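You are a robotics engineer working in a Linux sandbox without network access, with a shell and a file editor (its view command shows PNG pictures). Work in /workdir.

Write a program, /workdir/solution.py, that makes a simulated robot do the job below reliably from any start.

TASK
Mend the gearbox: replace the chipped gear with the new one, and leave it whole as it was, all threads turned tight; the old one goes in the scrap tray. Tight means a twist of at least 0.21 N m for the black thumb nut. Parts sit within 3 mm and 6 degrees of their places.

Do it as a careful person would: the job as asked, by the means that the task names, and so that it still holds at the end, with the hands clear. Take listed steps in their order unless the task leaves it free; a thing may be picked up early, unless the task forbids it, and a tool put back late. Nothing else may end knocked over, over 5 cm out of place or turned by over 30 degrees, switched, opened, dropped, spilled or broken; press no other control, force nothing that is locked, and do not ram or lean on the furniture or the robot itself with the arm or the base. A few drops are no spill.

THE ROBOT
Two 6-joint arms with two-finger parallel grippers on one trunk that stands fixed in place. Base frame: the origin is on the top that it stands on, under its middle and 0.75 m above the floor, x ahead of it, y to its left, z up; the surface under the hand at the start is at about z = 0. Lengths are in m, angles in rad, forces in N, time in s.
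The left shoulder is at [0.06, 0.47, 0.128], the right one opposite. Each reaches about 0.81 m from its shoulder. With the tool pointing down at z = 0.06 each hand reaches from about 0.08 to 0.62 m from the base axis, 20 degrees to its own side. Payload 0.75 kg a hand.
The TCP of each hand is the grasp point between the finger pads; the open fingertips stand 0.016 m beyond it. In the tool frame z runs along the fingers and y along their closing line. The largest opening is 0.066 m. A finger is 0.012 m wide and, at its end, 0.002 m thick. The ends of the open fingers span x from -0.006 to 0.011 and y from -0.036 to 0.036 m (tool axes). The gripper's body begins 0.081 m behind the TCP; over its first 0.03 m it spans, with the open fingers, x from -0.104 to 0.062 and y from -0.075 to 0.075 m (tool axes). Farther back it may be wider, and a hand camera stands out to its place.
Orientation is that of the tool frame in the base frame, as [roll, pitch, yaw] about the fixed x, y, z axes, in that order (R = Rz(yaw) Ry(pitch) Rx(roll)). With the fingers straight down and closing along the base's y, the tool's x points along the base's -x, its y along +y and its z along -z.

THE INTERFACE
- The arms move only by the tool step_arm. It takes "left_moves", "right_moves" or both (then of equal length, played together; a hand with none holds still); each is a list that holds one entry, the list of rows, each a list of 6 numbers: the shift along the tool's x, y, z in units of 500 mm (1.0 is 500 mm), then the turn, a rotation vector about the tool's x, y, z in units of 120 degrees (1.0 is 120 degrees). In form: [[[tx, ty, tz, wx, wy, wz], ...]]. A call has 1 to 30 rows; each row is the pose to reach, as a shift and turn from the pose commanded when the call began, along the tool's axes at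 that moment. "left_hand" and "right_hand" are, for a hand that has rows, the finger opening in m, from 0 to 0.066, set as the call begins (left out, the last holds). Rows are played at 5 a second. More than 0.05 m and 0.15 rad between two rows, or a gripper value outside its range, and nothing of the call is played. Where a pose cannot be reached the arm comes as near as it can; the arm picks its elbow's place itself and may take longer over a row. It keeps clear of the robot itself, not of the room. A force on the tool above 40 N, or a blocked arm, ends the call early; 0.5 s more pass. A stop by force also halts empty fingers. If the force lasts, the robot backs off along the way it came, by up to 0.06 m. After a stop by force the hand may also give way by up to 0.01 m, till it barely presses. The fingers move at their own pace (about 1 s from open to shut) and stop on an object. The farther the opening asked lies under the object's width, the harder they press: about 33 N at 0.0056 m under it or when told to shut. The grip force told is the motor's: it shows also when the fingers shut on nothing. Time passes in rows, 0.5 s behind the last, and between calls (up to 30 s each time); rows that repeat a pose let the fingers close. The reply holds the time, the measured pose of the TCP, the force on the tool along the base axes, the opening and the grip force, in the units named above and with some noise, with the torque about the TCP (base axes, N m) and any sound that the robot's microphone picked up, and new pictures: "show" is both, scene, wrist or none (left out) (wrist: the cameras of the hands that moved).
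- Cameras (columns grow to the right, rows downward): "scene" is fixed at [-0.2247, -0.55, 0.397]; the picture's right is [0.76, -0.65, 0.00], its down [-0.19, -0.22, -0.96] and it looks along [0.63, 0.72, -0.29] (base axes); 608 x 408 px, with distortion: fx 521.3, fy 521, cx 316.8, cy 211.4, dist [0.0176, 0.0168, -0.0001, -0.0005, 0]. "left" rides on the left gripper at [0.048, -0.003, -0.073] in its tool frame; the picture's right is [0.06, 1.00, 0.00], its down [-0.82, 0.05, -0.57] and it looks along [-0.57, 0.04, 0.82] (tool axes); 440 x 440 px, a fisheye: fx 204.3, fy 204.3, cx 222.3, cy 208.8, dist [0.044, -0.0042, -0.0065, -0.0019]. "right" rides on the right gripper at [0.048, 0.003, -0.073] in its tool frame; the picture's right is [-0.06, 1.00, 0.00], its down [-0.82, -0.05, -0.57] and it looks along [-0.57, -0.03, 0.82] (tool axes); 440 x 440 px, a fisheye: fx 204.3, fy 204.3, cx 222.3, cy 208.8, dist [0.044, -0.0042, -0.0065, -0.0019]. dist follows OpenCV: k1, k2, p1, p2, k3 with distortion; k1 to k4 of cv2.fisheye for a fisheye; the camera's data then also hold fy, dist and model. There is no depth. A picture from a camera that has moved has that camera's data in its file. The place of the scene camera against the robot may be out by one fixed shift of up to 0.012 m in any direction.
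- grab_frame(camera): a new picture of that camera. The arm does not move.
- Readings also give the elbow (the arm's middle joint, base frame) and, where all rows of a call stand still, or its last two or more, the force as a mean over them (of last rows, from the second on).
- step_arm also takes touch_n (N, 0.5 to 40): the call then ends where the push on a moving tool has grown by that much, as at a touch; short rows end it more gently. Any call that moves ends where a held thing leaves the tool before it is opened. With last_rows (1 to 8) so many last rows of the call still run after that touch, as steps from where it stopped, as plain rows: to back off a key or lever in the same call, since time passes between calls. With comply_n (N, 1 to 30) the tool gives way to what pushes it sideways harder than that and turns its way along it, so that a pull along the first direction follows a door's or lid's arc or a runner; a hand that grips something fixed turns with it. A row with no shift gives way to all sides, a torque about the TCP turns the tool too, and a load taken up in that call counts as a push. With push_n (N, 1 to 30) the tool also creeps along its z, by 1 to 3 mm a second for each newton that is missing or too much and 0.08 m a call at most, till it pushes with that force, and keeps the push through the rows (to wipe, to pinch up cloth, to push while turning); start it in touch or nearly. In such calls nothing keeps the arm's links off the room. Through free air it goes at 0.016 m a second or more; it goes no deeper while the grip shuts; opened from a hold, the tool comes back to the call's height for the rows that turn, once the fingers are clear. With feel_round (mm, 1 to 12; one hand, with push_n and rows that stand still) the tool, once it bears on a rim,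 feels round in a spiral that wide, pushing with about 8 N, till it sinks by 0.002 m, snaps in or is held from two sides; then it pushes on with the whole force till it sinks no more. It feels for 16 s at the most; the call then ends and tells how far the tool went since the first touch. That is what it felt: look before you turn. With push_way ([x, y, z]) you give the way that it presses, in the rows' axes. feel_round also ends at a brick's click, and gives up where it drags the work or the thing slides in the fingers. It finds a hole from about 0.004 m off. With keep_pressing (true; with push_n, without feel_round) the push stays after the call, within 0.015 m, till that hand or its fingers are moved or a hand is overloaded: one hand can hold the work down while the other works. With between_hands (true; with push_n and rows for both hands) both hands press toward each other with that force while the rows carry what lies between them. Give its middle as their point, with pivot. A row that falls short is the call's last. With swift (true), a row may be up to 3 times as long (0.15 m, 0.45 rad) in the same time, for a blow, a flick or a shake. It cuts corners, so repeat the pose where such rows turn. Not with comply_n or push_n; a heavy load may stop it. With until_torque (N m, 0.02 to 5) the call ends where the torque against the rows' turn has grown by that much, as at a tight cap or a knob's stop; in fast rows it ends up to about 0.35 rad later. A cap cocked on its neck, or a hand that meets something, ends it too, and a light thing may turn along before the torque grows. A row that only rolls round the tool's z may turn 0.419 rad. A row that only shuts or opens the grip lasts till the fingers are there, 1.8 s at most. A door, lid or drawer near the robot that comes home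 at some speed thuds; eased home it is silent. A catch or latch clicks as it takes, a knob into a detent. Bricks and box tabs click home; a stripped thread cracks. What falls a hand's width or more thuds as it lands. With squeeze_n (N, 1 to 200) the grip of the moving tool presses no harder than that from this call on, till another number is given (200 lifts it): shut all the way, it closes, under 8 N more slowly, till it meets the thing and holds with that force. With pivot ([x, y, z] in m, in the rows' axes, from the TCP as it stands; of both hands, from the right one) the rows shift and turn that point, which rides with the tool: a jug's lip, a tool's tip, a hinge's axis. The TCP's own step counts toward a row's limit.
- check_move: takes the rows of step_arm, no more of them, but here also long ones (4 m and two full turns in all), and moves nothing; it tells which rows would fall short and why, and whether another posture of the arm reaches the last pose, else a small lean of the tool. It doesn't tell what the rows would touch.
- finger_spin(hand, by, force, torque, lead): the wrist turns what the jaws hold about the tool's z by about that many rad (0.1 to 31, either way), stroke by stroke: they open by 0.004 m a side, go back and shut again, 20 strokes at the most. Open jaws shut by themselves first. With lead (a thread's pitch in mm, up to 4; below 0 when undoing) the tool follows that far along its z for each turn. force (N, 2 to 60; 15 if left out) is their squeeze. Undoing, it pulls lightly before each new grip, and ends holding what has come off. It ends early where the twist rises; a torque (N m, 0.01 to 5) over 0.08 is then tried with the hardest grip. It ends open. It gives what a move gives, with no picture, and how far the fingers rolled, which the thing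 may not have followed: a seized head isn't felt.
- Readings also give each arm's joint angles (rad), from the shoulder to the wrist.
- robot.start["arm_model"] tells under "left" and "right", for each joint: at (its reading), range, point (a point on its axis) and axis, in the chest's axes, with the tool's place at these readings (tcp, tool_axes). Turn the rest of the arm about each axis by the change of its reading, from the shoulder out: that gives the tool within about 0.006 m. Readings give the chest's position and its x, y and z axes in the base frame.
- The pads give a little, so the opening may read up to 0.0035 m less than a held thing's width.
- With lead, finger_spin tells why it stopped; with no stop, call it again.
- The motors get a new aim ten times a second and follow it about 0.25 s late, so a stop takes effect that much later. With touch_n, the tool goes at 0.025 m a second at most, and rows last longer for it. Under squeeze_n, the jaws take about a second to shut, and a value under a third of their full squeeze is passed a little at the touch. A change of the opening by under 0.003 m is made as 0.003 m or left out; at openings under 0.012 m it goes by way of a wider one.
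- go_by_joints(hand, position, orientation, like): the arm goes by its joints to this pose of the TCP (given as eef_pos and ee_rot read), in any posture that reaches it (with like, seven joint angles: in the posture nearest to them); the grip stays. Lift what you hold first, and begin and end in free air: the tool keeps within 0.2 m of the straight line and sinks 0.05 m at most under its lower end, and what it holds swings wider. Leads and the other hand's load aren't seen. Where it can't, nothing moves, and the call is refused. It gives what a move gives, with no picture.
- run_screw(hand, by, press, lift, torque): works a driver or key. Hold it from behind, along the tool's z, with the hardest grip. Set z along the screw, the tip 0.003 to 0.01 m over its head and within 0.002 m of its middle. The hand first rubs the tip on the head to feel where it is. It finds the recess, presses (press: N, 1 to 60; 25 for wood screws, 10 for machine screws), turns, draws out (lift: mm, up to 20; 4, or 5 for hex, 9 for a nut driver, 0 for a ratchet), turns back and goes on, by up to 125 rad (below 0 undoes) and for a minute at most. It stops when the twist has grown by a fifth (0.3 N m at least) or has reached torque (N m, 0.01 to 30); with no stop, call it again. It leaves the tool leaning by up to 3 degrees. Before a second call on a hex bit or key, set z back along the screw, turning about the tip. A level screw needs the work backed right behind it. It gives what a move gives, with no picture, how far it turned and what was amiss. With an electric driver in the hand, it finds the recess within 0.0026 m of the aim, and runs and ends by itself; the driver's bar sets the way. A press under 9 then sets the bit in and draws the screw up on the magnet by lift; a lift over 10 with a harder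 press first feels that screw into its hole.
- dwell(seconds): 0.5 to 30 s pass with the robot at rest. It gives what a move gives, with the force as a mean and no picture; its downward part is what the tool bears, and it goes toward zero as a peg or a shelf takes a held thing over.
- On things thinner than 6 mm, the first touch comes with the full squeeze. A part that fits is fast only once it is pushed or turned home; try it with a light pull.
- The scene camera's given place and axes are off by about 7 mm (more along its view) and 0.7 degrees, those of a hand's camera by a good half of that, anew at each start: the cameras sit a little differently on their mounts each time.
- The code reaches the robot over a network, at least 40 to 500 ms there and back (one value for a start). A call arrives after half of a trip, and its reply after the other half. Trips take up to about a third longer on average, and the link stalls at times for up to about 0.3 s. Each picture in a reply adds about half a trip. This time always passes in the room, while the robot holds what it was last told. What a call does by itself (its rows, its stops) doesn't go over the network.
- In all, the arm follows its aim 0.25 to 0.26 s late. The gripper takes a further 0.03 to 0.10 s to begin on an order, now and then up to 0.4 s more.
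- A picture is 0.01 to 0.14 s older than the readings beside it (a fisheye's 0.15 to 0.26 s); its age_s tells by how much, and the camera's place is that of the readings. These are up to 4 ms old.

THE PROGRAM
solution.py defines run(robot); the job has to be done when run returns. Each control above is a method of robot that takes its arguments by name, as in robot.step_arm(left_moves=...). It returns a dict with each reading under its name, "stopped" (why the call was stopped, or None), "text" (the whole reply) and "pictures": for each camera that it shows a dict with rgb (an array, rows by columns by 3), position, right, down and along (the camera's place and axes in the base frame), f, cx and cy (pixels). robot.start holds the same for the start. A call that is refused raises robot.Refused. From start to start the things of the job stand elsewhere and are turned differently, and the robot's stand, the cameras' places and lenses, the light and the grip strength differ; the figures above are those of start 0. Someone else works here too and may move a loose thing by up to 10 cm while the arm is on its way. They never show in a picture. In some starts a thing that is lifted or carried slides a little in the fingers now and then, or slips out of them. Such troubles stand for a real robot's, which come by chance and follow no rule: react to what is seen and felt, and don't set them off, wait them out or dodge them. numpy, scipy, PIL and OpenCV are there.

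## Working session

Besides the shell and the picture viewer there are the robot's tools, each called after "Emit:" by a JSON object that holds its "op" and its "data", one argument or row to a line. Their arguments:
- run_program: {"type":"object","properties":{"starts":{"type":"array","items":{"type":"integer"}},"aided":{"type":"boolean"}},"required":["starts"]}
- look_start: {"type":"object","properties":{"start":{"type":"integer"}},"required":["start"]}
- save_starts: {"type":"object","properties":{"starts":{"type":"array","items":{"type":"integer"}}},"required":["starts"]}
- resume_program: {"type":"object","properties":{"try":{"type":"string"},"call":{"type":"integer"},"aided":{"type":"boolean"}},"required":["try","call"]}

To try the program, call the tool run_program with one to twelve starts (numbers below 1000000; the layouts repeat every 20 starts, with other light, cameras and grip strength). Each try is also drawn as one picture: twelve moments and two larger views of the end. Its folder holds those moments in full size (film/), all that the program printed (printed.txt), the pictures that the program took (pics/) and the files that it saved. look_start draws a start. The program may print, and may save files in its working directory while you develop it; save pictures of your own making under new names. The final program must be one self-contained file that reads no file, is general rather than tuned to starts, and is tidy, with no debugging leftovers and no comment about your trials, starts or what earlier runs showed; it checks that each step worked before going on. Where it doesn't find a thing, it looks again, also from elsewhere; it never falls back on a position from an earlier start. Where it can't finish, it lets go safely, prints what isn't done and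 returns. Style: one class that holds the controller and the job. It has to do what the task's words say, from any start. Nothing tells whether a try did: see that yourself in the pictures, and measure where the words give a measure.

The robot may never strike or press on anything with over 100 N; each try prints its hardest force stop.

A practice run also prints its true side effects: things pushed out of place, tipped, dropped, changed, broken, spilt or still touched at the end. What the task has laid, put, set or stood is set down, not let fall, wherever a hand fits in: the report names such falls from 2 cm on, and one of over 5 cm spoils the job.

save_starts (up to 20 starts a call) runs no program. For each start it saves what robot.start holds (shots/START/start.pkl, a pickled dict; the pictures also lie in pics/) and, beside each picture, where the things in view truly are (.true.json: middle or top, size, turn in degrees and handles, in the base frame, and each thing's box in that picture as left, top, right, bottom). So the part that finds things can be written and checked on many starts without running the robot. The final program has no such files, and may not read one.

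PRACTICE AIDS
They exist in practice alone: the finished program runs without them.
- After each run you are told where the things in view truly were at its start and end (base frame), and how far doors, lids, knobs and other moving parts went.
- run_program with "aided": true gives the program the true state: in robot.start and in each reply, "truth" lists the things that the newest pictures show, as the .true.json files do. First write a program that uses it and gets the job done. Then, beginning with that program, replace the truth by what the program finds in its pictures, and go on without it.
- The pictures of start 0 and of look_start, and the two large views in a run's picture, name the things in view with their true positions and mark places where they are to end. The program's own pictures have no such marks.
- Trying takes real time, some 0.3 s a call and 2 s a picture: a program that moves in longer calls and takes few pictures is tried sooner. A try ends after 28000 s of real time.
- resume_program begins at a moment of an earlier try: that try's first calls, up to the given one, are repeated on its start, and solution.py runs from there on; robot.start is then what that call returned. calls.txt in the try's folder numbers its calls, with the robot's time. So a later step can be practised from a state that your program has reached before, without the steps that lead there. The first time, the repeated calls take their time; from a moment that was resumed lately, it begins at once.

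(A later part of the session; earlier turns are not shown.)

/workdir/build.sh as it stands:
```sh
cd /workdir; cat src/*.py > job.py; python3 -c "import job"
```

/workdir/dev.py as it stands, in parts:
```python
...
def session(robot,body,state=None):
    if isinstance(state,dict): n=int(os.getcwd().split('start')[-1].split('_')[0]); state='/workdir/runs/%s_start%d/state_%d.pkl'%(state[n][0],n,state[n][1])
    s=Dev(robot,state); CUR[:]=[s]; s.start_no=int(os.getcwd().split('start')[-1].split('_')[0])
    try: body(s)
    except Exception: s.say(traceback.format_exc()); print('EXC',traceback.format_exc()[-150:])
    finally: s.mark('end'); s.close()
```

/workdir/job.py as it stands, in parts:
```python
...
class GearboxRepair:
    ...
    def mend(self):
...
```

```bash
cd /workdir && cat src/10*.py src/30*.py
```

```text
"""Mends the gearbox with the hand cameras as the only measuring tools.

The gearbox serves as the calibration target for both arms, and all poses are kept in its
frame (the "room"): origin on the table under its middle, y along the end plate, z up.
"""
from contextlib import suppress
from itertools import product
from types import SimpleNamespace as Record

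import cv2
import numpy as np
from numpy.linalg import inv, norm
from scipy.spatial.transform import Rotation

# ---------------------------------------------------------------- geometry


def rot(vector):
    return cv2.Rodrigues(np.asarray(vector, float))[0]


def rotvec(matrix):
    return Rotation.from_matrix(matrix).as_rotvec()


def frame(position=(0, 0, 0), axes=np.eye(3)):
    pose = np.eye(4)
    pose[:3, :3], pose[:3, 3] = axes, position
    return pose


def twist(x):
    return frame(x[:3], rot(x[3:]))


def level(position, yaw=0.0):
    return frame(position, rot([0, 0, yaw]))


def downward(position, yaw):
    """Tool pose with the fingers down and the camera facing along the heading yaw."""
    return level(position, yaw) @ np.diag([-1.0, 1.0, -1.0, 1.0])


def above(pose, height):
    return frame([0, 0, height]) @ pose


def heading(tool):
    return np.arctan2(-tool[..., 0, 1], tool[..., 1, 1])


def yaw_of(pose):
    return np.arctan2(pose[1, 0] - pose[0, 1], pose[0, 0] + pose[1, 1])


def wrap(angle, period=2 * np.pi):
    return (angle + period / 2) % period - period / 2


def apply(pose, points):
    return np.asarray(points) @ pose[:3, :3].T + pose[:3, 3]


def difference(goal, pose):
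    return np.r_[goal[:3, 3] - pose[:3, 3], rotvec(goal[:3, :3] @ pose[:3, :3].T)]


def unit(vectors):
    return vectors / (norm(vectors, axis=-1, keepdims=True) + 1e-12)


# ---------------------------------------------------------------- arm kinematics

JOINTS = [0, 1, 3, 4, 5, 6]
DEAD_BAND = np.array([2.5, 16, 6, 0.7, 2.5, 3]) * 1e-3
# Expected size of an arm's errors: joint zeros, sag, and a small twist of each link.
ERROR_SIZE = np.r_[0.06, [0.025] * 5, [0.015] * 6,
                   0.03, 0.03, 0.001, [0.004] * 3, ([0.0008] * 3 + [0.005] * 3) * 5]


def chain(arm, q, errors=None):
    """Tool pose, joint Jacobian and link frames: as read, or in the room with the errors."""
    pose, links = np.eye(4), []
    if errors is not None:
        q = q + errors[:6] + errors[6:12] * chain(arm, q)[1][2]
        pose = arm.stand
    for j in range(6):
        pose = pose @ frame(arm.points[j])
        if errors is not None:
            pose = pose @ twist(errors[12 + 6 * j:18 + 6 * j])
        links.append(pose)
        turn = rot(arm.axes[j] * (q[j] - arm.zero[j]))
        pose = pose @ frame(-turn @ arm.points[j], turn)
    pose, links = pose @ arm.tool, np.array(links)
    axes = np.einsum("jab,jb->ja", links[:, :3, :3], arm.axes)
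    return pose, np.vstack([np.cross(axes, pose[:3, 3] - links[:, :3, 3]).T, axes.T]), links


def joints_for(arm, goal, q, errors=None):
    """Joint angles near q, within their limits, that come closest to the goal."""
    for _ in range(25):
        pose, jacobian, _ = chain(arm, q, errors)
        for _ in range(2):
            step = np.linalg.solve(jacobian.T @ jacobian + 1e-6 * np.eye(6),
                                   jacobian.T @ difference(goal, pose))
            jacobian[:, np.where(step < 0, q <= arm.limits[0], q >= arm.limits[1])] = 0
        q = np.clip(q + step / max(1, 2 * np.abs(step).max()), *arm.limits)
        if norm(step) < 1e-4:
            break
    return q


def fit_errors(arm):
    """The arm's errors that best explain where its camera was seen to be."""
    errors = arm.errors
    for _ in range(2):
        matrix, vector = np.diag(ERROR_SIZE ** -2), -errors / ERROR_SIZE ** 2
        for q, camera, weight in arm.sightings:
            tool, jacobian, links = chain(arm, q, errors)
            expected = tool @ arm.mount
            joints = jacobian.copy()
            joints[:3] += np.cross(jacobian[3:].T, expected[:3, 3] - tool[:3, 3]).T
            slopes = [joints, joints * jacobian[2]]
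            for link in links:
                axes = link[:3, :3]
                lever = np.cross(axes.T, expected[:3, 3] - link[:3, 3]).T
                slopes.append(np.block([[axes, lever], [np.zeros((3, 3)), axes]]))
            slopes = np.hstack(slopes)
            miss = difference(camera, expected)
            weight = weight / (1 + (miss @ weight @ miss / 60 if len(arm.sightings) > 10 else 0))
            matrix = matrix + slopes.T @ weight @ slopes
            vector = vector + slopes.T @ weight @ miss
        errors = errors + np.linalg.solve(matrix, vector)
    return errors


# ---------------------------------------------------------------- the gearbox

SHAFT_Y, STUD_Y = 0.022, 0.092
SHAFT_TOP, STUD_TOP = 0.113, 0.123
GEAR_HEIGHT = 0.0128
LAYER = [0.0362 + 0.0131 * k for k in range(5)]
PLATE_Z, NUT_Z = 0.101, 0.111
THREAD_PITCH, THREAD_LENGTH = 0.00125, 0.0075
BASE = (0.065, 0.1347)
HOUSING = np.array([[46.4, 50], [20.5, 109.7], [-20.5, 109.7], [-46.4, 50],
                    [-50.2, -54.7], [-20.3, -109.7], [20.3, -109.7], [50.2, -54.7]]) / 1000


def pins(bottom, margin=0.0):
    """The posts, studs and shafts from a height upward."""
    sizes = ((STUD_Y, 0.0105, PLATE_Z), (STUD_Y, 0.0045, STUD_TOP), (SHAFT_Y, 0.0075, SHAFT_TOP))
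    return [prism(ring(radius + margin, 12) + [0, side * y], bottom, top, UNSEEN)
            for side in (-1, 1) for y, radius, top in sizes if top > bottom]


def fixed_solids():
    """What stays in place: base, housing, bolts, pins and the three lowest gears."""
    solids = [prism(oblong(*BASE), 0.0009, 0.0104, BLUE),
              prism(bevelled(HOUSING, 0.003), 0.0104, 0.0316, GREY)]
    solids += [prism(ring(0.0073, 12) + at, 0.0104, 0.0152, GREY) for at in oblong(0.05, 0.12)]
    for y, radius, top in ((-SHAFT_Y, 0.031, LAYER[1]), (SHAFT_Y, 0.022, LAYER[2])):
        solids.append(prism(ring(radius, 16) + [0, y], 0.0316, top, UNSEEN))
    return solids + pins(0.0316)



def circle_marks(radius, z, count, y=0.0):
    """Marks are points on a part's upper edges, each followed by its edge's direction."""
    around = ring(1, count)
    return np.c_[radius * around + [0, y], np.full(count, z), -around[:, 1], around[:, 0], np.zeros(count)]


def line_marks(begin, end, z, count):
    points = np.linspace([*begin, z], [*end, z], count)
    return np.c_[points, np.tile(unit(points[-1] - points[0]), (count, 1))]


def make_part(name, sort, y, z, radius, height, solids, marks):
    """A loose part; its frame lies in the middle of its underside."""
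    return Record(name=name, sort=sort, seat=frame([0, y, z]), pose=frame([0, y, z]), fitted=True,
                  radius=radius, height=height, solids=solids, teeth=0, least_score=0.45,
                  marks=np.vstack(marks), far_marks=np.vstack(marks),
                  pin_top=STUD_TOP if z >= PLATE_Z else SHAFT_TOP)


def make_gear(name, teeth, side, layer, hub=False):
    """A gear of module 2 mm, with a tooth on its x axis."""
    pitch = 0.001 * teeth
    solids = [prism(ring(pitch + 0.002), 0, GEAR_HEIGHT, UNSEEN)]
    tooth = np.vstack([line_marks([pitch - 0.0013, 0.00105 * s], [pitch + 0.0003, 0.00055 * s],
                                  GEAR_HEIGHT, 2) for s in (-1, 1)]
                      + [circle_marks(pitch - 0.0025, GEAR_HEIGHT, 2 * teeth)[1]])
    rim = [(tooth.reshape(-1, 3) @ rot([0, 0, 2 * np.pi * k / teeth])).reshape(-1, 6)
           for k in range(teeth)]
    middle = [circle_marks(0.0082, 0.025 if hub else GEAR_HEIGHT, 48)]
    if hub:
        solids.append(prism(ring(0.0135), GEAR_HEIGHT, 0.025, UNSEEN))
        middle.append(circle_marks(0.0133, 0.025, 36))
    gear = make_part(name, "gear", side * SHAFT_Y, LAYER[layer], pitch + 0.002, GEAR_HEIGHT,
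                     solids, rim + middle)
    gear.teeth, gear.least_score = teeth, 0.36
    gear.far_marks = np.vstack([circle_marks(pitch - 0.0028, GEAR_HEIGHT, 56)] + middle)
    return gear


def make_nut(name, side):
    solids = [prism(ring(0.0136), 0.0064, 0.0144, BLACK), prism(ring(0.008), 0, 0.0064, UNSEEN)]
    marks = [circle_marks(0.01315, 0.0144, 48), circle_marks(0.0041, 0.0144, 24)]
    return make_part(name, "nut", side * STUD_Y, NUT_Z, 0.0137, 0.0144, solids, marks)


def make_plate():
    solids = [prism(bevelled(oblong(x, y), 0.004), 0, 0.01, STEEL)
              for x, y in ((0.0232, 0.0452), (0.0151, 0.1079))]
    edges = np.array([[[23, 2], [23, 41]], [[15, 48], [15, 104]], [[2, 108], [11, 108]]]) / 1000
    marks = [line_marks(*(edge * signs), 0.01, count)
             for signs in oblong(1, 1) for edge, count in zip(edges, (8, 10, 5))]
    marks += [circle_marks(radius, 0.01, count, side * y) for side in (-1, 1)
              for radius, count, y in ((0.0078, 28, SHAFT_Y), (0.0045, 14, STUD_Y))]
    return make_part("end plate", "plate", 0, PLATE_Z, 0.0233, 0.01, solids, marks)


def make_collar():
    return make_part("bronze collar", "collar", -SHAFT_Y, LAYER[4], 0.013, 0.012,
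                     [prism(ring(0.013), 0, 0.012, UNSEEN)],
                     [circle_marks(0.0124, 0.012, 40), circle_marks(0.008, 0.012, 32)])


def make_parts():
    """The parts in the order in which they come off, the chipped gear last."""
    chipped = make_gear("chipped gear", 25, -1, 1)
    chipped.least_score = 0.26
    return [make_nut("left thumb nut", 1), make_nut("right thumb nut", -1),
            make_plate(), make_collar(),
            make_gear("hub gear", 25, 1, 3, hub=True),
            make_gear("nineteen-tooth gear", 19, -1, 3),
            make_gear("left twenty-two-tooth gear", 22, 1, 2),
            make_gear("right twenty-two-tooth gear", 22, -1, 2), chipped]


def over_pin(part, within=0.006):
    return part.pose is not None and norm((part.pose - part.seat)[:2, 3]) < within


def footprint(part):
    """Discs (x, y, z, radius) that cover the part's underside, in its own frame."""
    spots = np.linspace(-0.092, 0.092, 9) if part.sort == "plate" else [0]
    return np.array([[0, y, 0, part.radius] for y in spots])


def cells_under(part, margin):
    return np.any([disc(apply(part.pose, centre), radius + margin)
                   for *centre, radius in footprint(part)], axis=0)


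# ---------------------------------------------------------------- finding loose parts
# The shiny parts turn from white to black in the hand's shadow, so they are matched by the
# direction of their edges alone, as a complex number with twice the edge's angle.

# Spreads of a pose: shifts along x, y, z and turns about x, y.
LYING = [0.004, 0.004, 0.0008, 0.005, 0.005]
LYING_ASKEW = [0.004, 0.004, 0.004, 0.11, 0.11]
SEATED = [0.0008, 0.0008, 0.0008, 0.01, 0.01]
COCKED = [0.002, 0.002, 0.003, 0.13, 0.13]
HELD = [0.0015, 0.0006, 0.0007, 0.012, 0.015]
HELD_ASKEW = [0.005, 0.001, 0.004, 0.03, 0.2]


def edge_fields(view):
    """The picture's edge directions, once blurred and once sharp."""
    logs = np.log(cv2.GaussianBlur(view.rgb, (0, 0), 0.6) + 12)
    logs += 1.5 * (logs - logs.mean(2, keepdims=True))
    dx, dy = (cv2.Scharr(logs, -1, 1 - k, k) / 32 for k in (0, 1))
    energy = (dx * dx + dy * dy).sum(2)
    scale = view.open / (energy + cv2.GaussianBlur(energy, (0, 0), 1.5) + 0.006)
    sharp = np.dstack([(dy * dy - dx * dx).sum(2), (-2 * dx * dy).sum(2)]) * 1.5 * scale[..., None]
    return cv2.GaussianBlur(sharp, (0, 0), 1.8), sharp


def mark_pixels(view, marks, poses):
    """Pixels and doubled directions of the marks for each of many poses."""
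    poses = (inv(view.camera) @ poses).astype(np.float32)
    points = np.vstack([marks[:, :3], marks[:, :3] + 5e-4 * marks[:, 3:]]).astype(np.float32)
    pixels = project(view, points @ poses[:, :3, :3].transpose(0, 2, 1) + poses[:, None, :3, 3])
    pixels, ahead = np.split(pixels, 2, axis=1)
    x, y = np.moveaxis(unit(ahead - pixels), -1, 0)
    return pixels, np.dstack([x * x - y * y, 2 * x * y])


def edge_scores(view, field, marks, poses):
    scores = []
    for batch in np.array_split(poses, len(poses) // 2000 + 1):
        pixels, directions = mark_pixels(view, marks, batch)
        scores.append((sample(field, pixels) * directions).sum(2).mean(1))
    return np.concatenate(scores)


def varied(part, pose, steps, axes=np.eye(3)):
    """The pose shifted, and turned about the part's top, by each step along the given axes."""
    top = apply(pose, [0, 0, part.height])
    turns = Rotation.from_rotvec(steps[:, 3:] @ axes.T).as_matrix()
    moves = np.tile(np.eye(4), (len(steps), 1, 1))
    moves[:, :3, :3], moves[:, :3, 3] = turns, top - turns @ top + steps[:, :3] @ axes.T
    return moves @ pose


def climb(view, part, guess, spread, axes, random):
    """Narrows a cloud of poses down on the best one, first in the blurred field."""
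    mean, scatter = np.zeros(6), np.diag(spread)
    far = norm((view.camera - guess)[:3, 3]) > 0.19
    for field, marks in zip(view.fields, (part.far_marks if far else part.marks, part.marks)):
        for _ in range(8):
            steps = mean + random.normal(size=(300, len(scatter))) @ scatter
            steps = steps.clip(-2.2 * spread, 2.2 * spread)
            scores = edge_scores(view, field, marks, varied(part, guess, steps, axes))
            best = steps[np.argsort(0.004 * ((steps / spread) ** 2).sum(1) - scores)[:30]]
            mean, scatter = best.mean(0), (best - mean) / np.sqrt(30)
        scatter = np.diag(np.minimum(spread, [0.0007] * 3 + [0.04, 0.04, 0.03]))
    pose = varied(part, guess, mean[None], axes)
    shown = sample(view.open, mark_pixels(view, part.marks, pose)[0]).mean()
    return Record(pose=pose[0], score=edge_scores(view, field, part.marks, pose)[0] / max(shown, 0.6))


def match(view, part, guess, spread, axes=np.eye(3)):
    """The part's pose within about twice the spread of the guess, and its score."""
    random, pitch = np.random.default_rng(0), 2 * np.pi / part.teeth if part.teeth else 0
    spread = np.r_[spread, 0.03 if part.sort == "plate" else pitch / 4 + 1e-6]
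    return max((climb(view, part, guess @ level([0, 0, 0], share * pitch), spread, axes, random)
                for share in (0, 0.25, 0.5, -0.25)), key=lambda found: found.score)


def likelier(part, plain, askew):
    """A pose askew must score clearly better, above all for a small part."""
    return askew if askew.score > plain.score + (0.06 if part.radius < 0.015 else 0.025) else plain


def match_lying(view, part, guess, floor):
    """The same for a part that lies loose; its rim has to show, since the bores look alike."""
    flat = level([*guess[:2, 3], floor], yaw_of(guess))
    found = likelier(part, match(view, part, flat, LYING), match(view, part, guess, LYING_ASKEW))
    rim = edge_scores(view, view.fields[1], part.marks[:len(part.marks) // 2], found.pose[None])
    return Record(pose=found.pose, score=min(found.score, 2.2 * rim[0]))


def match_on_pin(view, part, guess, spread=SEATED):
    """The same for a part on the gearbox, without the edges that pins or the hand's load hide."""
    eye = view.camera[:3, 3]
    screens = pins(guess[2, 3] + part.height + 0.001, 0.002) + moved(view.load, view.camera)
    shown = first_hit(screens, eye, unit(apply(guess, part.marks[:, :3]) - eye)) < 0
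    if shown.mean() < 0.2:
        return Record(pose=guess, score=0.0)
    marks = part.marks[shown]
    return match(view, Record(**{**vars(part), "marks": marks, "far_marks": marks}), guess, spread)


def match_caught(view, part, guess):
    """The same for a part that may have caught anywhere on its pin, straight or cocked."""
    straight = level([*part.seat[:2, 3], guess[2, 3]], yaw_of(guess))
    return likelier(part, match_on_pin(view, part, straight), match_on_pin(view, part, guess, COCKED))


def resting(part, poses, heights):
    """Level poses let down onto a chart of heights: lying flat and, at a step, also leaning."""
    rim = np.vstack([ring(radius - 0.002, 24) + [x, y] for x, y, _, radius in footprint(part)[::4]])
    under = at_cells(heights, rim @ poses[:, :2, :2].transpose(0, 2, 1) + poses[:, None, :2, 3])
    slopes = 1.5 * under @ np.linalg.pinv(rim).T
    flat, leaning = poses.copy(), poses.copy()
    flat[:, 2, 3] += at_cells(heights, poses[:, :2, 3])
    leaning[:, 2, 3] += (under - slopes @ rim.T).max(1)
    turns = Rotation.from_rotvec(np.arctan(slopes) @ [[0, -1, 0], [1, 0, 0]])
    leaning[:, :3, :3] = poses[:, :3, :3] @ turns.as_matrix()
    poses = np.vstack([flat, leaning[np.abs(turns.magnitude() - 0.32) < 0.29]])
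    return poses[poses[:, 2, 3] < 0.045]


def scan(view, part, allowed, heights):
    """The likeliest poses of a part that lies on one of the allowed cells, seen from afar."""
    blueness, greenness, steepness = from_above(view, part.height)
    allowed, shapes = allowed & (steepness > 0.68), [level([x, y, 0]) for x, y in oblong(1, 1) * CELL / 4]
    if part.sort == "plate":
        allowed &= cv2.blur(1.0 * looks_wooden(blueness, greenness), (7, 7)) < 0.3
        shapes = [level([0, 0, 0], yaw_of(part.pose) + turn) for turn in np.arange(-1.56, 1.57, 0.04)]
    if not allowed.any():
        return []
    places = np.array([frame([*spot, 0.001]) for spot in CELLS[allowed]])
    poses = resting(part, (places[:, None] @ np.array(shapes)).reshape(-1, 4, 4), heights)
    poses = poses[(unit(view.camera[:3, 3] - poses[:, :3, 3]) * poses[:, :3, 2]).sum(1) > 0.55]
    field, options = sum(view.fields) / 2, []
    if len(poses):
        poses = poses[np.argsort(-edge_scores(view, field, part.far_marks[::2], poses))]
    while len(poses) and len(options) < 3:
        found = match(view, part, poses[0], LYING_ASKEW)
        found.score += edge_scores(view, field, part.far_marks, found.pose[None])[0]
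        options.append(found)
        poses = poses[norm((poses - poses[0])[:, :2, 3], axis=1) > 0.012]
    return options
```

```bash
cd /workdir && cat dev.py faults.py ev.sh lg.sh ed.py
```

```text
"""debug harness: logs calls, checkpoints state"""
import pickle,glob,os,time,traceback,job
from job import *
np.set_printoptions(precision=1,suppress=True,linewidth=200)
class Spy:
    def __init__(s,r): s.r=r; s.start=r.start; s.Refused=r.Refused; s.log=[]; s.f=open('log.txt','w',buffering=1)
    def __getattr__(s,n):
        def f(**k):
            o=getattr(s.r,n)(**k); s.log.append((n,k,{a:b for a,b in o.items() if a!='pictures'}))
            if 'truth' in o: s.truth=o['truth']
            if o.get('stopped') or n in('finger_spin','check_move') or 'sound' in o['text'] or 'feel_round' in k:
                print('   !!',len(s.log),n,o.get('stopped'),'|'.join(l for l in o['text'].split('\n') if not l.startswith(('left_','right_','chest','left joints','right joints','clock','stop'))),file=s.f)
            return o
        return f
class Dev(GearboxRepair):
    def __init__(s,robot,state=None):
        s.views_=[]; spy=Spy(robot); s.n0=0
        if state:
            s.robot=spy; s.reply=robot.start; s.__dict__.update(pickle.load(open(state,'rb'))); s.read_joints()
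            for p,f in zip(s.parts,make_parts()+[make_gear('new gear',25,-1,1),make_gear('fixed gear',19,1,1)]): vars(p).update({k:v for k,v in vars(f).items() if k not in('pose','fitted')})
        else:
            super().__init__(spy)
            if 'truth' in robot.start: s.g=np.array([t for t in robot.start['truth'] if t['name']=='end plate'][0]['centre'])*[1,1,0]; spy.truth=robot.start['truth']
    def say(s,*a): print(s.n0+len(s.robot.log),round(s.reply['clock']),*a,file=s.robot.f)
    def mark(s,name):
        d={k:v for k,v in s.__dict__.items() if k not in('robot','reply','views_') and not callable(v)}; d['n0']=s.n0+len(s.robot.log)
        pickle.dump(d,open(f"state_{d['n0']}.pkl",'wb')); s.say('=== MARK',name)
    def snap(s,arm):
        v=super().snap(arm)
        s.views_.append(dict(rgb=v.rgb.astype(np.uint8),n=s.n0+len(s.robot.log),arm=arm.name,camera=v.camera,mount=arm.mount,gap=s.gap(arm),focal=v.focal,centre=v.centre,dist=v.dist,held=arm.held and arm.held.name,grip=arm.grip,parts=[(p.name,p.pose,p.fitted) for p in s.parts],truth=s.robot.__dict__.get('truth'),stand=arm.stand,q=arm.q,g=s.__dict__.get('g')))
        v.id=len(s.views_)-1; v.arm=arm.name
        return v
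    def track_gearbox(s,view,c,r):
        fit=super().track_gearbox(view,c,r); tip=apply(inv(s.arms[view.arm].mount),[0,0,TIP])
        s.say('  sight',view.id,view.arm,round(fit.share,2),fit.count,(apply(fit.camera,tip)-apply(c,tip))*1e3)
        return fit
    def look(s,arm,*a):
        v=super().look(arm,*a); s.views_[v.id]['camera']=v.camera; return v
    def where(s,arm,tag='',goal=None):
        t=s.tool(arm); r=s.reply; h=arm.name
        s.say(tag,'tip',apply(t,[0,0,TIP])*1e3,'lean',np.degrees(t[:2,2]),'yaw',round(np.degrees(heading(t)),1),'gap',round(s.gap(arm)*1e3,1),r[h+'_grasp_force'],'F',r[h+'_wrist_force'],r[h+'_ft_torque'])
    def true(s,name):
        for t in s.robot.truth:
            if t['name']==name and 'centre' in t: s.say('     TRUE',name,(np.array(t['centre'])-s.g)*1e3,t['yaw'],t['tilt'])
    def close(s):
        pickle.dump(s.views_,open('views.pkl','wb')); pickle.dump(s.robot.log,open('log.pkl','wb'))

    def tr(s,part,pose):
        nm='black thumb nut' if 'nut' in part.name else part.name.replace('left ','').replace('right ','')
        c=apply(pose,[0,0,.0125 if 'hub' in nm else part.height/2])
        T=[t for t in s.robot.__dict__.get('truth') or [] if t['name']==nm and 'centre' in t]
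        if not T or 'g' not in s.__dict__: return ''
        t=min(T,key=lambda t:norm(np.array(t['centre'])-s.g-c))
        return f"err {(c-np.array(t['centre'])+s.g)*1e3} tilt {t['tilt']} yaw {t['yaw']}"
    def carry_out(s,step,part):
        s.mark(f'{step.__name__} {part.name}'); return super().carry_out(step,part)
    def go(s,first=0,last=99):
        for k,(step,part) in enumerate(s.steps()):
            if first<=k<=last: s.k=k; s.carry_out(step,part)
def _wrap(name):
    def f(s,*a,**k):
        try: r=getattr(GearboxRepair,name)(s,*a,**k)
        except RuntimeError as e:
            if not hasattr(e,'told'): e.told=1; s.where(s.active,f'XXX {name}: {e}')
            raise
        if name in LOUD: s.where(s.active,name+(f'={r:.2f}' if isinstance(r,(float,bool,np.bool_)) else ''))
        return r
    f.__name__=name; setattr(Dev,name,f)
LOUD={'lower_onto','sink','stroke','tighten'}
for _n in LOUD|{'take_off','put_on','scrap','recover'}: _wrap(_n)
_match=job.match; CUR=[]
def _m(view,part,guess,*sp,**k):
    f=_match(view,part,guess,*sp,**k)
    if CUR and (norm((view.camera-guess)[:3,3])<.2 or f.score>.3):
        s=CUR[0]; a=s.arms[view.arm]; g=inv(s.tool(a))@f.pose
        s.say('  match',view.id,part.name[:12],'%.2f'%f.score,'at',f.pose[:3,3]*1e3,'d',(f.pose-guess)[:3,3]*1e3,'tilt',np.degrees(f.pose[:2,2]),'yaw %.1f'%np.degrees(yaw_of(f.pose)),*(('grip',g[:3,3]*1e3) if a.held is part else ()),s.tr(part,f.pose))
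    return f
job.match=_m
def session(robot,body,state=None):
    if isinstance(state,dict): n=int(os.getcwd().split('start')[-1].split('_')[0]); state='/workdir/runs/%s_start%d/state_%d.pkl'%(state[n][0],n,state[n][1])
    s=Dev(robot,state); CUR[:]=[s]; s.start_no=int(os.getcwd().split('start')[-1].split('_')[0])
    try: body(s)
    except Exception: s.say(traceback.format_exc()); print('EXC',traceback.format_exc()[-150:])
    finally: s.mark('end'); s.close()
"""dev only: lets go of parts in mid-carry to exercise the recovery"""
from dev import *
def inject(s,rate=.3,sorts=('gear','collar','plate')):
    rng=np.random.default_rng(s.start_no); play=s.play; done=set()
    def f(arm,path,**o):
        p=arm.held
        if p and p.sort in sorts and len(path)>8 and (s.k,) not in done:
            P=np.array([chain(arm,q,arm.errors)[0][:3,3] for q in path]); high=np.flatnonzero(P[:-3,2]>.1)
            if norm(P[-1,:2]-P[0,:2])>.05 and len(high):
                done.add((s.k,))
                if rng.random()<rate:
                    k=rng.choice(high); play(arm,path[:k+1]); s.say('XXX RELEASE',p.name,P[k]*1e3)
                    play(arm,path[k+1:k+3],opening=max(s.gap(arm),2*p.radius)+.006); return play(arm,path[k+3:])
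        return play(arm,path,**o)
    s.play=f; carry=s.carry_out; s.k=0
    def c(step,part): s.k+=1; return carry(step,part)
    s.carry_out=c; s.mend()
for d in $(ls -d /workdir/runs/$1*); do echo "== $(basename $d) $(tail -1 $d/log.txt | cut -c1-12) sinkfail $(grep -c 'sink=0' $d/log.txt) tight $(grep tighten= $d/log.txt | sed 's/.*tighten=\([01]\).*, \(.*\)]/\1:\2/' | tr '\n' ' ')"; sed 's/  */ /g; s/\[ /[/g' $d/log.txt | grep -E "XXX|!!|Error|File" | grep -v "torque grew" | sed 's/; the commanded.*//; s/(the readings.*//' | cut -c1-${2:-130}; done
sed 's/  */ /g; s/\[ /[/g; s/ \]/]/g' $(ls -d /workdir/runs/$1* | head -1)/log.txt | cut -c1-${2:-170}
import glob
def sub(p,*pairs):
    p=(glob.glob('/workdir/src/'+p+'*') or [p])[0]; s=open(p).read()
    for a,b in pairs:
        assert s.count(a)==1,(p,a,s.count(a)); s=s.replace(a,b)
    open(p,'w').write(s)
def redef(p,name,text):
    """replace a whole def"""
    import re
    p=(glob.glob('/workdir/src/'+p+'*') or [p])[0]; L=open(p).read().split('\n')
    i=[k for k,l in enumerate(L) if re.match(r'\s*def '+name+r'\(',l)]; assert len(i)==1,(name,i); i=i[0]
    ind=len(L[i])-len(L[i].lstrip()); j=i+1
    while j<len(L) and (not L[j].strip() or len(L[j])-len(L[j].lstrip())>ind): j+=1
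    while not L[j-1].strip(): j-=1
    L[i:j]=text.strip('\n').split('\n') if text else []
    if not text: del L[i]
    open(p,'w').write('\n'.join(L))
```

```bash
cd /workdir && ./build.sh && cat > solution.py <<'EOF'
import sys; sys.path.insert(0,'/workdir')
from dev import *
job.RETRIES=3
def run(robot): session(robot,lambda s:s.mend())
EOF
df -h /workdir | tail -1; du -sh runs
```

```text
/dev/vda        252G   11G   71G  13% /
8.9G	runs
```

Emit:
{"op": "run_program", "data": {
  "starts": [603,606,618,611,500,609,616,614],
  "aided": true
}}

```text
start 603: the program ran to its end; ended at 1938 s after 982 calls; force stops 0; side effects: none; picture: runs/023_start603/film.png
truly, at the start (base frame, m): twenty-eight-tooth gear middle [0.34, 0.098, 0.043], turned 96.0 degrees; sixteen-tooth gear middle [0.34, 0.142, 0.043], turned -90.0 degrees; new gear middle [0.437, 0.167, 0.007], turned -176.0 degrees; nineteen-tooth gear middle [0.34, 0.142, 0.056], turned -90.0 degrees; twenty-two-tooth gear middle [0.34, 0.098, 0.069], turned 98.0 degrees; twenty-two-tooth gear middle [0.34, 0.142, 0.069], turned -90.0 degrees; nineteen-tooth gear middle [0.34, 0.098, 0.082], turned 99.0 degrees; hub gear middle [0.34, 0.142, 0.088], turned -90.0 degrees; bronze collar middle [0.34, 0.098, 0.095], turned -90.0 degrees; end plate middle [0.34, 0.12, 0.106], turned -90.0 degrees; black thumb nut middle [0.34, 0.212, 0.118], turned -90.0 degrees; black thumb nut middle [0.34, 0.028, 0.118], turned -90.0 degrees; chipped gear middle [0.34, 0.098, 0.056], turned 97.0 degrees; scrap tray top [0.458, -0.18, 0.004], turned -109.0 degrees; scrap tray middle [0.458, -0.18, 0.016], turned -109.0 degrees; leaflet middle [0.588, 0.253, 0.133], turned -89.0 degrees
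truly, at the end (base frame, m): twenty-eight-tooth gear middle [0.34, 0.098, 0.043], turned 96.0 degrees; sixteen-tooth gear middle [0.34, 0.142, 0.043], turned -90.0 degrees; new gear middle [0.34, 0.098, 0.056], turned -131.0 degrees; nineteen-tooth gear middle [0.34, 0.142, 0.056], turned -93.0 degrees; twenty-two-tooth gear middle [0.34, 0.098, 0.069], turned 65.0 degrees; twenty-two-tooth gear middle [0.34, 0.142, 0.069], turned -73.0 degrees; nineteen-tooth gear middle [0.34, 0.098, 0.082], turned 100.0 degrees; hub gear middle [0.34, 0.142, 0.088], turned -33.0 degrees; bronze collar middle [0.177, 0.078, 0.012], turned -111.0 degrees; end plate middle [0.221, 0.282, 0.005], turned 30.0 degrees; black thumb nut middle [0.221, 0.119, 0.008], turned 135.0 degrees; black thumb nut middle [0.213, 0.179, 0.008], turned 101.0 degrees; chipped gear middle [0.455, -0.18, 0.011], turned 0.0 degrees; scrap tray top [0.458, -0.18, 0.004], turned -109.0 degrees; packing card middle [0.41, 0.38, 0.003], turned -87.0 degrees; scrap tray middle [0.458, -0.18, 0.016], turned -109.0 degrees
Trying again: the nineteen-tooth gear slipped out of the fingers.
Trying again: the left twenty-two-tooth gear slipped out of the fingers.
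Trying again: the bronze collar slipped out of the fingers.
Trying again: the bronze collar is nowhere to be seen.
Trying again: the bronze collar is nowhere to be seen.
Stopped: the bronze collar is nowhere to be seen. Not done: put on the bronze collar, put on the end plate, put on the right thumb nut, put on the left thumb nut

start 606: the program ran to its end; ended at 1530 s after 763 calls; force stops 0; side effects: none; picture: runs/023_start606/film.png
truly, at the start (base frame, m): twenty-eight-tooth gear middle [0.34, 0.098, 0.043], turned 96.0 degrees; sixteen-tooth gear middle [0.34, 0.142, 0.043], turned -90.0 degrees; new gear middle [0.465, 0.114, 0.007], turned -118.0 degrees; nineteen-tooth gear middle [0.34, 0.142, 0.056], turned -90.0 degrees; twenty-two-tooth gear middle [0.34, 0.098, 0.069], turned 98.0 degrees; twenty-two-tooth gear middle [0.34, 0.142, 0.069], turned -90.0 degrees; nineteen-tooth gear middle [0.34, 0.098, 0.082], turned 99.0 degrees; hub gear middle [0.34, 0.142, 0.088], turned -90.0 degrees; end plate middle [0.34, 0.12, 0.106], turned -90.0 degrees; black thumb nut middle [0.34, 0.212, 0.118], turned -90.0 degrees; black thumb nut middle [0.34, 0.028, 0.118], turned -90.0 degrees; chipped gear middle [0.34, 0.098, 0.056], turned 97.0 degrees; scrap tray top [0.362, -0.224, 0.004], turned -115.0 degrees; scrap tray middle [0.362, -0.224, 0.016], turned -115.0 degrees; packing card middle [0.41, 0.38, 0.003], turned -87.0 degrees; leaflet middle [0.622, 0.079, 0.133], turned -92.0 degrees
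truly, at the end (base frame, m): twenty-eight-tooth gear middle [0.34, 0.098, 0.043], turned 96.0 degrees; sixteen-tooth gear middle [0.34, 0.142, 0.043], turned -91.0 degrees; new gear middle [0.34, 0.098, 0.056], turned -73.0 degrees; nineteen-tooth gear middle [0.34, 0.142, 0.056], turned -94.0 degrees; twenty-two-tooth gear middle [0.34, 0.098, 0.069], turned 131.0 degrees; twenty-two-tooth gear middle [0.34, 0.142, 0.069], turned -91.0 degrees; nineteen-tooth gear middle [0.34, 0.098, 0.082], turned 116.0 degrees; hub gear middle [0.34, 0.142, 0.088], turned 11.0 degrees; end plate middle [0.34, 0.12, 0.106], turned -89.0 degrees; black thumb nut middle [0.34, 0.212, 0.118], turned -21.0 degrees; black thumb nut middle [0.34, 0.028, 0.118], turned -5.0 degrees; chipped gear middle [0.363, -0.224, 0.011], turned 3.0 degrees; scrap tray top [0.362, -0.224, 0.004], turned -115.0 degrees; packing card middle [0.41, 0.38, 0.003], turned -87.0 degrees; scrap tray middle [0.362, -0.224, 0.016], turned -115.0 degrees
Trying again: the right twenty-two-tooth gear slipped out of the fingers.
Trying again: the hub gear has slid in the fingers.
Trying again: the bronze collar slipped out of the fingers.
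The gearbox is mended.

start 618: the program ran to its end; ended at 1787 s after 761 calls; force stops 0; side effects: none; picture: runs/023_start618/film.png
truly, at the start (base frame, m): twenty-eight-tooth gear middle [0.34, 0.098, 0.043], turned 96.0 degrees; sixteen-tooth gear middle [0.34, 0.142, 0.043], turned -90.0 degrees; new gear middle [0.442, 0.258, 0.007], turned -33.0 degrees; nineteen-tooth gear middle [0.34, 0.142, 0.056], turned -90.0 degrees; twenty-two-tooth gear middle [0.34, 0.098, 0.069], turned 98.0 degrees; twenty-two-tooth gear middle [0.34, 0.142, 0.069], turned -90.0 degrees; nineteen-tooth gear middle [0.34, 0.098, 0.082], turned 99.0 degrees; hub gear middle [0.34, 0.142, 0.088], turned -90.0 degrees; end plate middle [0.34, 0.12, 0.106], turned -90.0 degrees; black thumb nut middle [0.34, 0.212, 0.118], turned -90.0 degrees; black thumb nut middle [0.34, 0.028, 0.118], turned -90.0 degrees; chipped gear middle [0.34, 0.098, 0.056], turned 97.0 degrees; scrap tray top [0.464, -0.149, 0.004], turned -78.0 degrees; scrap tray middle [0.464, -0.149, 0.016], turned -78.0 degrees; packing card middle [0.41, 0.38, 0.003], turned -87.0 degrees; leaflet middle [0.61, 0.192, 0.133], turned -87.0 degrees
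truly, at the end (base frame, m): twenty-eight-tooth gear middle [0.34, 0.098, 0.043], turned 96.0 degrees; sixteen-tooth gear middle [0.34, 0.142, 0.043], turned -90.0 degrees; new gear middle [0.34, 0.098, 0.056], turned -175.0 degrees; nineteen-tooth gear middle [0.34, 0.142, 0.056], turned -92.0 degrees; twenty-two-tooth gear middle [0.34, 0.098, 0.069], turned 17.0 degrees; twenty-two-tooth gear middle [0.34, 0.142, 0.069], turned 74.0 degrees; nineteen-tooth gear middle [0.34, 0.098, 0.082], turned 118.0 degrees; hub gear middle [0.34, 0.142, 0.088], turned -89.0 degrees; end plate middle [0.34, 0.119, 0.106], turned -90.0 degrees; black thumb nut middle [0.34, 0.212, 0.118], turned -17.0 degrees; black thumb nut middle [0.34, 0.028, 0.118], turned -35.0 degrees; chipped gear middle [0.465, -0.15, 0.011], turned 20.0 degrees; scrap tray top [0.464, -0.149, 0.004], turned -78.0 degrees; packing card middle [0.41, 0.38, 0.003], turned -87.0 degrees; scrap tray middle [0.464, -0.149, 0.016], turned -78.0 degrees
Trying again: the bronze collar slipped out of the fingers.
Trying again: the right twenty-two-tooth gear slipped out of the fingers.
The gearbox is mended.

start 611: the program ran to its end; ended at 1633 s after 765 calls; force stops 0; side effects: none; picture: runs/023_start611/film.png
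truly, at the start (base frame, m): twenty-eight-tooth gear middle [0.24, 0.098, 0.043], turned 96.0 degrees; sixteen-tooth gear middle [0.24, 0.142, 0.043], turned -90.0 degrees; new gear middle [0.299, 0.41, 0.013], turned -151.0 degrees; nineteen-tooth gear middle [0.24, 0.142, 0.056], turned -90.0 degrees; twenty-two-tooth gear middle [0.24, 0.098, 0.069], turned 98.0 degrees; twenty-two-tooth gear middle [0.24, 0.142, 0.069], turned -90.0 degrees; nineteen-tooth gear middle [0.24, 0.098, 0.082], turned 99.0 degrees; hub gear middle [0.24, 0.142, 0.088], turned -90.0 degrees; end plate middle [0.24, 0.12, 0.106], turned -90.0 degrees; black thumb nut middle [0.24, 0.212, 0.118], turned -90.0 degrees; black thumb nut middle [0.24, 0.028, 0.118], turned -90.0 degrees; chipped gear middle [0.24, 0.098, 0.056], turned 97.0 degrees; scrap tray top [0.258, -0.229, 0.004], turned -120.0 degrees; packing card middle [0.297, 0.368, 0.003], turned -107.0 degrees; scrap tray middle [0.258, -0.229, 0.016], turned -120.0 degrees; leaflet middle [0.528, 0.145, 0.133], turned -93.0 degrees
truly, at the end (base frame, m): twenty-eight-tooth gear middle [0.24, 0.098, 0.043], turned 96.0 degrees; sixteen-tooth gear middle [0.24, 0.142, 0.043], turned -90.0 degrees; new gear middle [0.24, 0.098, 0.056], turned 155.0 degrees; nineteen-tooth gear middle [0.24, 0.142, 0.056], turned -90.0 degrees; twenty-two-tooth gear middle [0.24, 0.098, 0.069], turned 98.0 degrees; twenty-two-tooth gear middle [0.24, 0.142, 0.069], turned -90.0 degrees; nineteen-tooth gear middle [0.24, 0.098, 0.082], turned 99.0 degrees; hub gear middle [0.24, 0.142, 0.088], turned -90.0 degrees; end plate middle [0.24, 0.12, 0.106], turned -90.0 degrees; black thumb nut middle [0.24, 0.212, 0.118], turned -16.0 degrees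; black thumb nut middle [0.24, 0.028, 0.118], turned -74.0 degrees; chipped gear middle [0.26, -0.227, 0.011], turned -42.0 degrees; scrap tray top [0.258, -0.229, 0.004], turned -120.0 degrees; packing card middle [0.297, 0.368, 0.003], turned -107.0 degrees; scrap tray middle [0.258, -0.229, 0.016], turned -120.0 degrees; leaflet middle [0.528, 0.145, 0.133], turned -93.0 degrees
Trying again: the end plate slipped out of the fingers.
Trying again: the left thumb nut slipped out of the fingers.
The gearbox is mended.

start 500: the program ran to its end; ended at 1392 s after 735 calls; force stops 0; side effects: none; picture: runs/023_start500/film.png
truly, at the start (base frame, m): twenty-eight-tooth gear middle [0.34, 0.098, 0.043], turned 96.0 degrees; sixteen-tooth gear middle [0.34, 0.142, 0.043], turned -90.0 degrees; new gear middle [0.405, 0.36, 0.011], turned 18.0 degrees; nineteen-tooth gear middle [0.34, 0.142, 0.056], turned -90.0 degrees; twenty-two-tooth gear middle [0.34, 0.098, 0.069], turned 98.0 degrees; twenty-two-tooth gear middle [0.34, 0.142, 0.069], turned -90.0 degrees; nineteen-tooth gear middle [0.34, 0.098, 0.082], turned 99.0 degrees; hub gear middle [0.34, 0.142, 0.088], turned -90.0 degrees; bronze collar middle [0.34, 0.098, 0.095], turned -90.0 degrees; end plate middle [0.34, 0.12, 0.106], turned -90.0 degrees; black thumb nut middle [0.34, 0.212, 0.118], turned -90.0 degrees; black thumb nut middle [0.34, 0.028, 0.118], turned -90.0 degrees; chipped gear middle [0.34, 0.098, 0.056], turned 97.0 degrees; scrap tray top [0.326, -0.201, 0.004], turned -76.0 degrees; scrap tray middle [0.326, -0.201, 0.016], turned -76.0 degrees; packing card middle [0.389, 0.42, 0.003], turned -50.0 degrees
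truly, at the end (base frame, m): twenty-eight-tooth gear middle [0.34, 0.098, 0.043], turned 96.0 degrees; sixteen-tooth gear middle [0.34, 0.142, 0.043], turned -90.0 degrees; new gear middle [0.34, 0.098, 0.056], turned -3.0 degrees; nineteen-tooth gear middle [0.34, 0.142, 0.056], turned -90.0 degrees; twenty-two-tooth gear middle [0.34, 0.098, 0.069], turned 98.0 degrees; twenty-two-tooth gear middle [0.34, 0.142, 0.069], turned 172.0 degrees; nineteen-tooth gear middle [0.34, 0.098, 0.082], turned 99.0 degrees; hub gear middle [0.34, 0.142, 0.088], turned -104.0 degrees; bronze collar middle [0.34, 0.098, 0.095], turned -90.0 degrees; end plate middle [0.34, 0.12, 0.106], turned -91.0 degrees; black thumb nut middle [0.34, 0.212, 0.118], turned -19.0 degrees; black thumb nut middle [0.34, 0.028, 0.118], turned -10.0 degrees; chipped gear middle [0.327, -0.202, 0.011], turned 29.0 degrees; scrap tray top [0.326, -0.201, 0.004], turned -76.0 degrees; packing card middle [0.388, 0.421, 0.003], turned -50.0 degrees; scrap tray middle [0.326, -0.201, 0.016], turned -76.0 degrees
Trying again: the left twenty-two-tooth gear is not where it was.
The gearbox is mended.

start 609: the program ran to its end; ended at 1367 s after 700 calls; force stops 0; side effects: none; picture: runs/023_start609/film.png
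truly, at the start (base frame, m): twenty-eight-tooth gear middle [0.29, -0.002, 0.043], turned 96.0 degrees; new gear middle [0.464, 0.286, 0.007], turned -129.0 degrees; twenty-two-tooth gear middle [0.29, -0.002, 0.069], turned 98.0 degrees; nineteen-tooth gear middle [0.29, -0.002, 0.082], turned 99.0 degrees; hub gear middle [0.29, 0.042, 0.088], turned -90.0 degrees; end plate middle [0.29, 0.02, 0.106], turned -90.0 degrees; black thumb nut middle [0.29, 0.112, 0.118], turned -90.0 degrees; black thumb nut middle [0.29, -0.072, 0.118], turned -90.0 degrees; chipped gear middle [0.29, -0.002, 0.056], turned 97.0 degrees; scrap tray top [0.366, -0.236, 0.004], turned -77.0 degrees; scrap tray middle [0.366, -0.236, 0.016], turned -77.0 degrees; packing card middle [0.36, 0.28, 0.003], turned -87.0 degrees; leaflet middle [0.597, 0.003, 0.133], turned -93.0 degrees
truly, at the end (base frame, m): twenty-eight-tooth gear middle [0.29, -0.002, 0.043], turned 97.0 degrees; new gear middle [0.29, -0.002, 0.056], turned 158.0 degrees; twenty-two-tooth gear middle [0.29, -0.002, 0.069], turned 82.0 degrees; hub gear middle [0.29, 0.042, 0.088], turned -89.0 degrees; end plate middle [0.29, 0.019, 0.106], turned -90.0 degrees; black thumb nut middle [0.29, 0.112, 0.118], turned -23.0 degrees; black thumb nut middle [0.29, -0.072, 0.118], turned -35.0 degrees; chipped gear middle [0.37, -0.237, 0.011], turned 28.0 degrees; scrap tray top [0.366, -0.236, 0.004], turned -77.0 degrees; packing card middle [0.36, 0.28, 0.003], turned -87.0 degrees; scrap tray middle [0.366, -0.236, 0.016], turned -77.0 degrees
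Trying again: the left twenty-two-tooth gear has slid in the fingers.
The gearbox is mended.

start 616: the program ran to its end; ended at 1519 s after 773 calls; force stops 0; side effects: none; picture: runs/023_start616/film.png
truly, at the start (base frame, m): twenty-eight-tooth gear middle [0.34, 0.098, 0.043], turned 96.0 degrees; sixteen-tooth gear middle [0.34, 0.142, 0.043], turned -90.0 degrees; new gear middle [0.363, 0.377, 0.013], turned 128.0 degrees; nineteen-tooth gear middle [0.34, 0.142, 0.056], turned -90.0 degrees; twenty-two-tooth gear middle [0.34, 0.098, 0.069], turned 98.0 degrees; twenty-two-tooth gear middle [0.34, 0.142, 0.069], turned -90.0 degrees; nineteen-tooth gear middle [0.34, 0.098, 0.082], turned 99.0 degrees; hub gear middle [0.34, 0.142, 0.088], turned -90.0 degrees; end plate middle [0.34, 0.12, 0.106], turned -90.0 degrees; black thumb nut middle [0.34, 0.212, 0.118], turned -90.0 degrees; black thumb nut middle [0.34, 0.028, 0.118], turned -90.0 degrees; chipped gear middle [0.34, 0.098, 0.056], turned 97.0 degrees; scrap tray top [0.4, -0.125, 0.004], turned -123.0 degrees; scrap tray middle [0.4, -0.125, 0.016], turned -123.0 degrees; packing card middle [0.342, 0.41, 0.003], turned -59.0 degrees; leaflet middle [0.628, 0.099, 0.133], turned -98.0 degrees
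truly, at the end (base frame, m): twenty-eight-tooth gear middle [0.34, 0.098, 0.043], turned 96.0 degrees; sixteen-tooth gear middle [0.34, 0.142, 0.043], turned -90.0 degrees; new gear middle [0.34, 0.098, 0.056], turned -3.0 degrees; nineteen-tooth gear middle [0.34, 0.142, 0.056], turned -91.0 degrees; twenty-two-tooth gear middle [0.34, 0.098, 0.069], turned 99.0 degrees; twenty-two-tooth gear middle [0.34, 0.142, 0.069], turned -90.0 degrees; nineteen-tooth gear middle [0.34, 0.098, 0.082], turned 119.0 degrees; hub gear middle [0.34, 0.142, 0.088], turned -33.0 degrees; end plate middle [0.34, 0.12, 0.106], turned -90.0 degrees; black thumb nut middle [0.34, 0.212, 0.118], turned -28.0 degrees; black thumb nut middle [0.34, 0.028, 0.118], turned -52.0 degrees; chipped gear middle [0.402, -0.122, 0.011], turned -35.0 degrees; scrap tray top [0.4, -0.125, 0.004], turned -123.0 degrees; packing card middle [0.342, 0.41, 0.003], turned -59.0 degrees; scrap tray middle [0.4, -0.125, 0.016], turned -123.0 degrees
Trying again: the hub gear is not where it was.
The gearbox is mended.

start 614: the program ran to its end; ended at 1529 s after 733 calls; force stops 0; side effects: none; picture: runs/023_start614/film.png
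truly, at the start (base frame, m): twenty-eight-tooth gear middle [0.34, 0.048, 0.043], turned 96.0 degrees; sixteen-tooth gear middle [0.34, 0.092, 0.043], turned -90.0 degrees; new gear middle [0.233, 0.379, 0.013], turned -129.0 degrees; nineteen-tooth gear middle [0.34, 0.092, 0.056], turned -90.0 degrees; twenty-two-tooth gear middle [0.34, 0.048, 0.069], turned 98.0 degrees; twenty-two-tooth gear middle [0.34, 0.092, 0.069], turned -90.0 degrees; nineteen-tooth gear middle [0.34, 0.048, 0.082], turned 99.0 degrees; hub gear middle [0.34, 0.092, 0.088], turned -90.0 degrees; bronze collar middle [0.34, 0.048, 0.095], turned -90.0 degrees; end plate middle [0.34, 0.07, 0.106], turned -90.0 degrees; black thumb nut middle [0.34, 0.162, 0.118], turned -90.0 degrees; black thumb nut middle [0.34, -0.022, 0.118], turned -90.0 degrees; chipped gear middle [0.34, 0.048, 0.056], turned 97.0 degrees; scrap tray top [0.313, -0.198, 0.004], turned -117.0 degrees; scrap tray middle [0.313, -0.198, 0.016], turned -117.0 degrees; packing card middle [0.294, 0.378, 0.003], turned -60.0 degrees
truly, at the end (base frame, m): twenty-eight-tooth gear middle [0.34, 0.048, 0.043], turned 96.0 degrees; sixteen-tooth gear middle [0.34, 0.092, 0.043], turned -90.0 degrees; new gear middle [0.34, 0.048, 0.056], turned 143.0 degrees; nineteen-tooth gear middle [0.34, 0.092, 0.056], turned -93.0 degrees; twenty-two-tooth gear middle [0.34, 0.048, 0.069], turned 98.0 degrees; twenty-two-tooth gear middle [0.34, 0.092, 0.069], turned -155.0 degrees; nineteen-tooth gear middle [0.34, 0.048, 0.082], turned 119.0 degrees; hub gear middle [0.34, 0.092, 0.088], turned -105.0 degrees; bronze collar middle [0.34, 0.048, 0.095], turned -85.0 degrees; end plate middle [0.34, 0.07, 0.106], turned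 -90.0 degrees; black thumb nut middle [0.34, 0.162, 0.118], turned -27.0 degrees; black thumb nut middle [0.34, -0.022, 0.118], turned 109.0 degrees; chipped gear middle [0.314, -0.2, 0.011], turned -124.0 degrees; scrap tray top [0.313, -0.198, 0.004], turned -117.0 degrees; packing card middle [0.294, 0.378, 0.003], turned -60.0 degrees; scrap tray middle [0.313, -0.198, 0.016], turned -117.0 degrees
The gearbox is mended.
```

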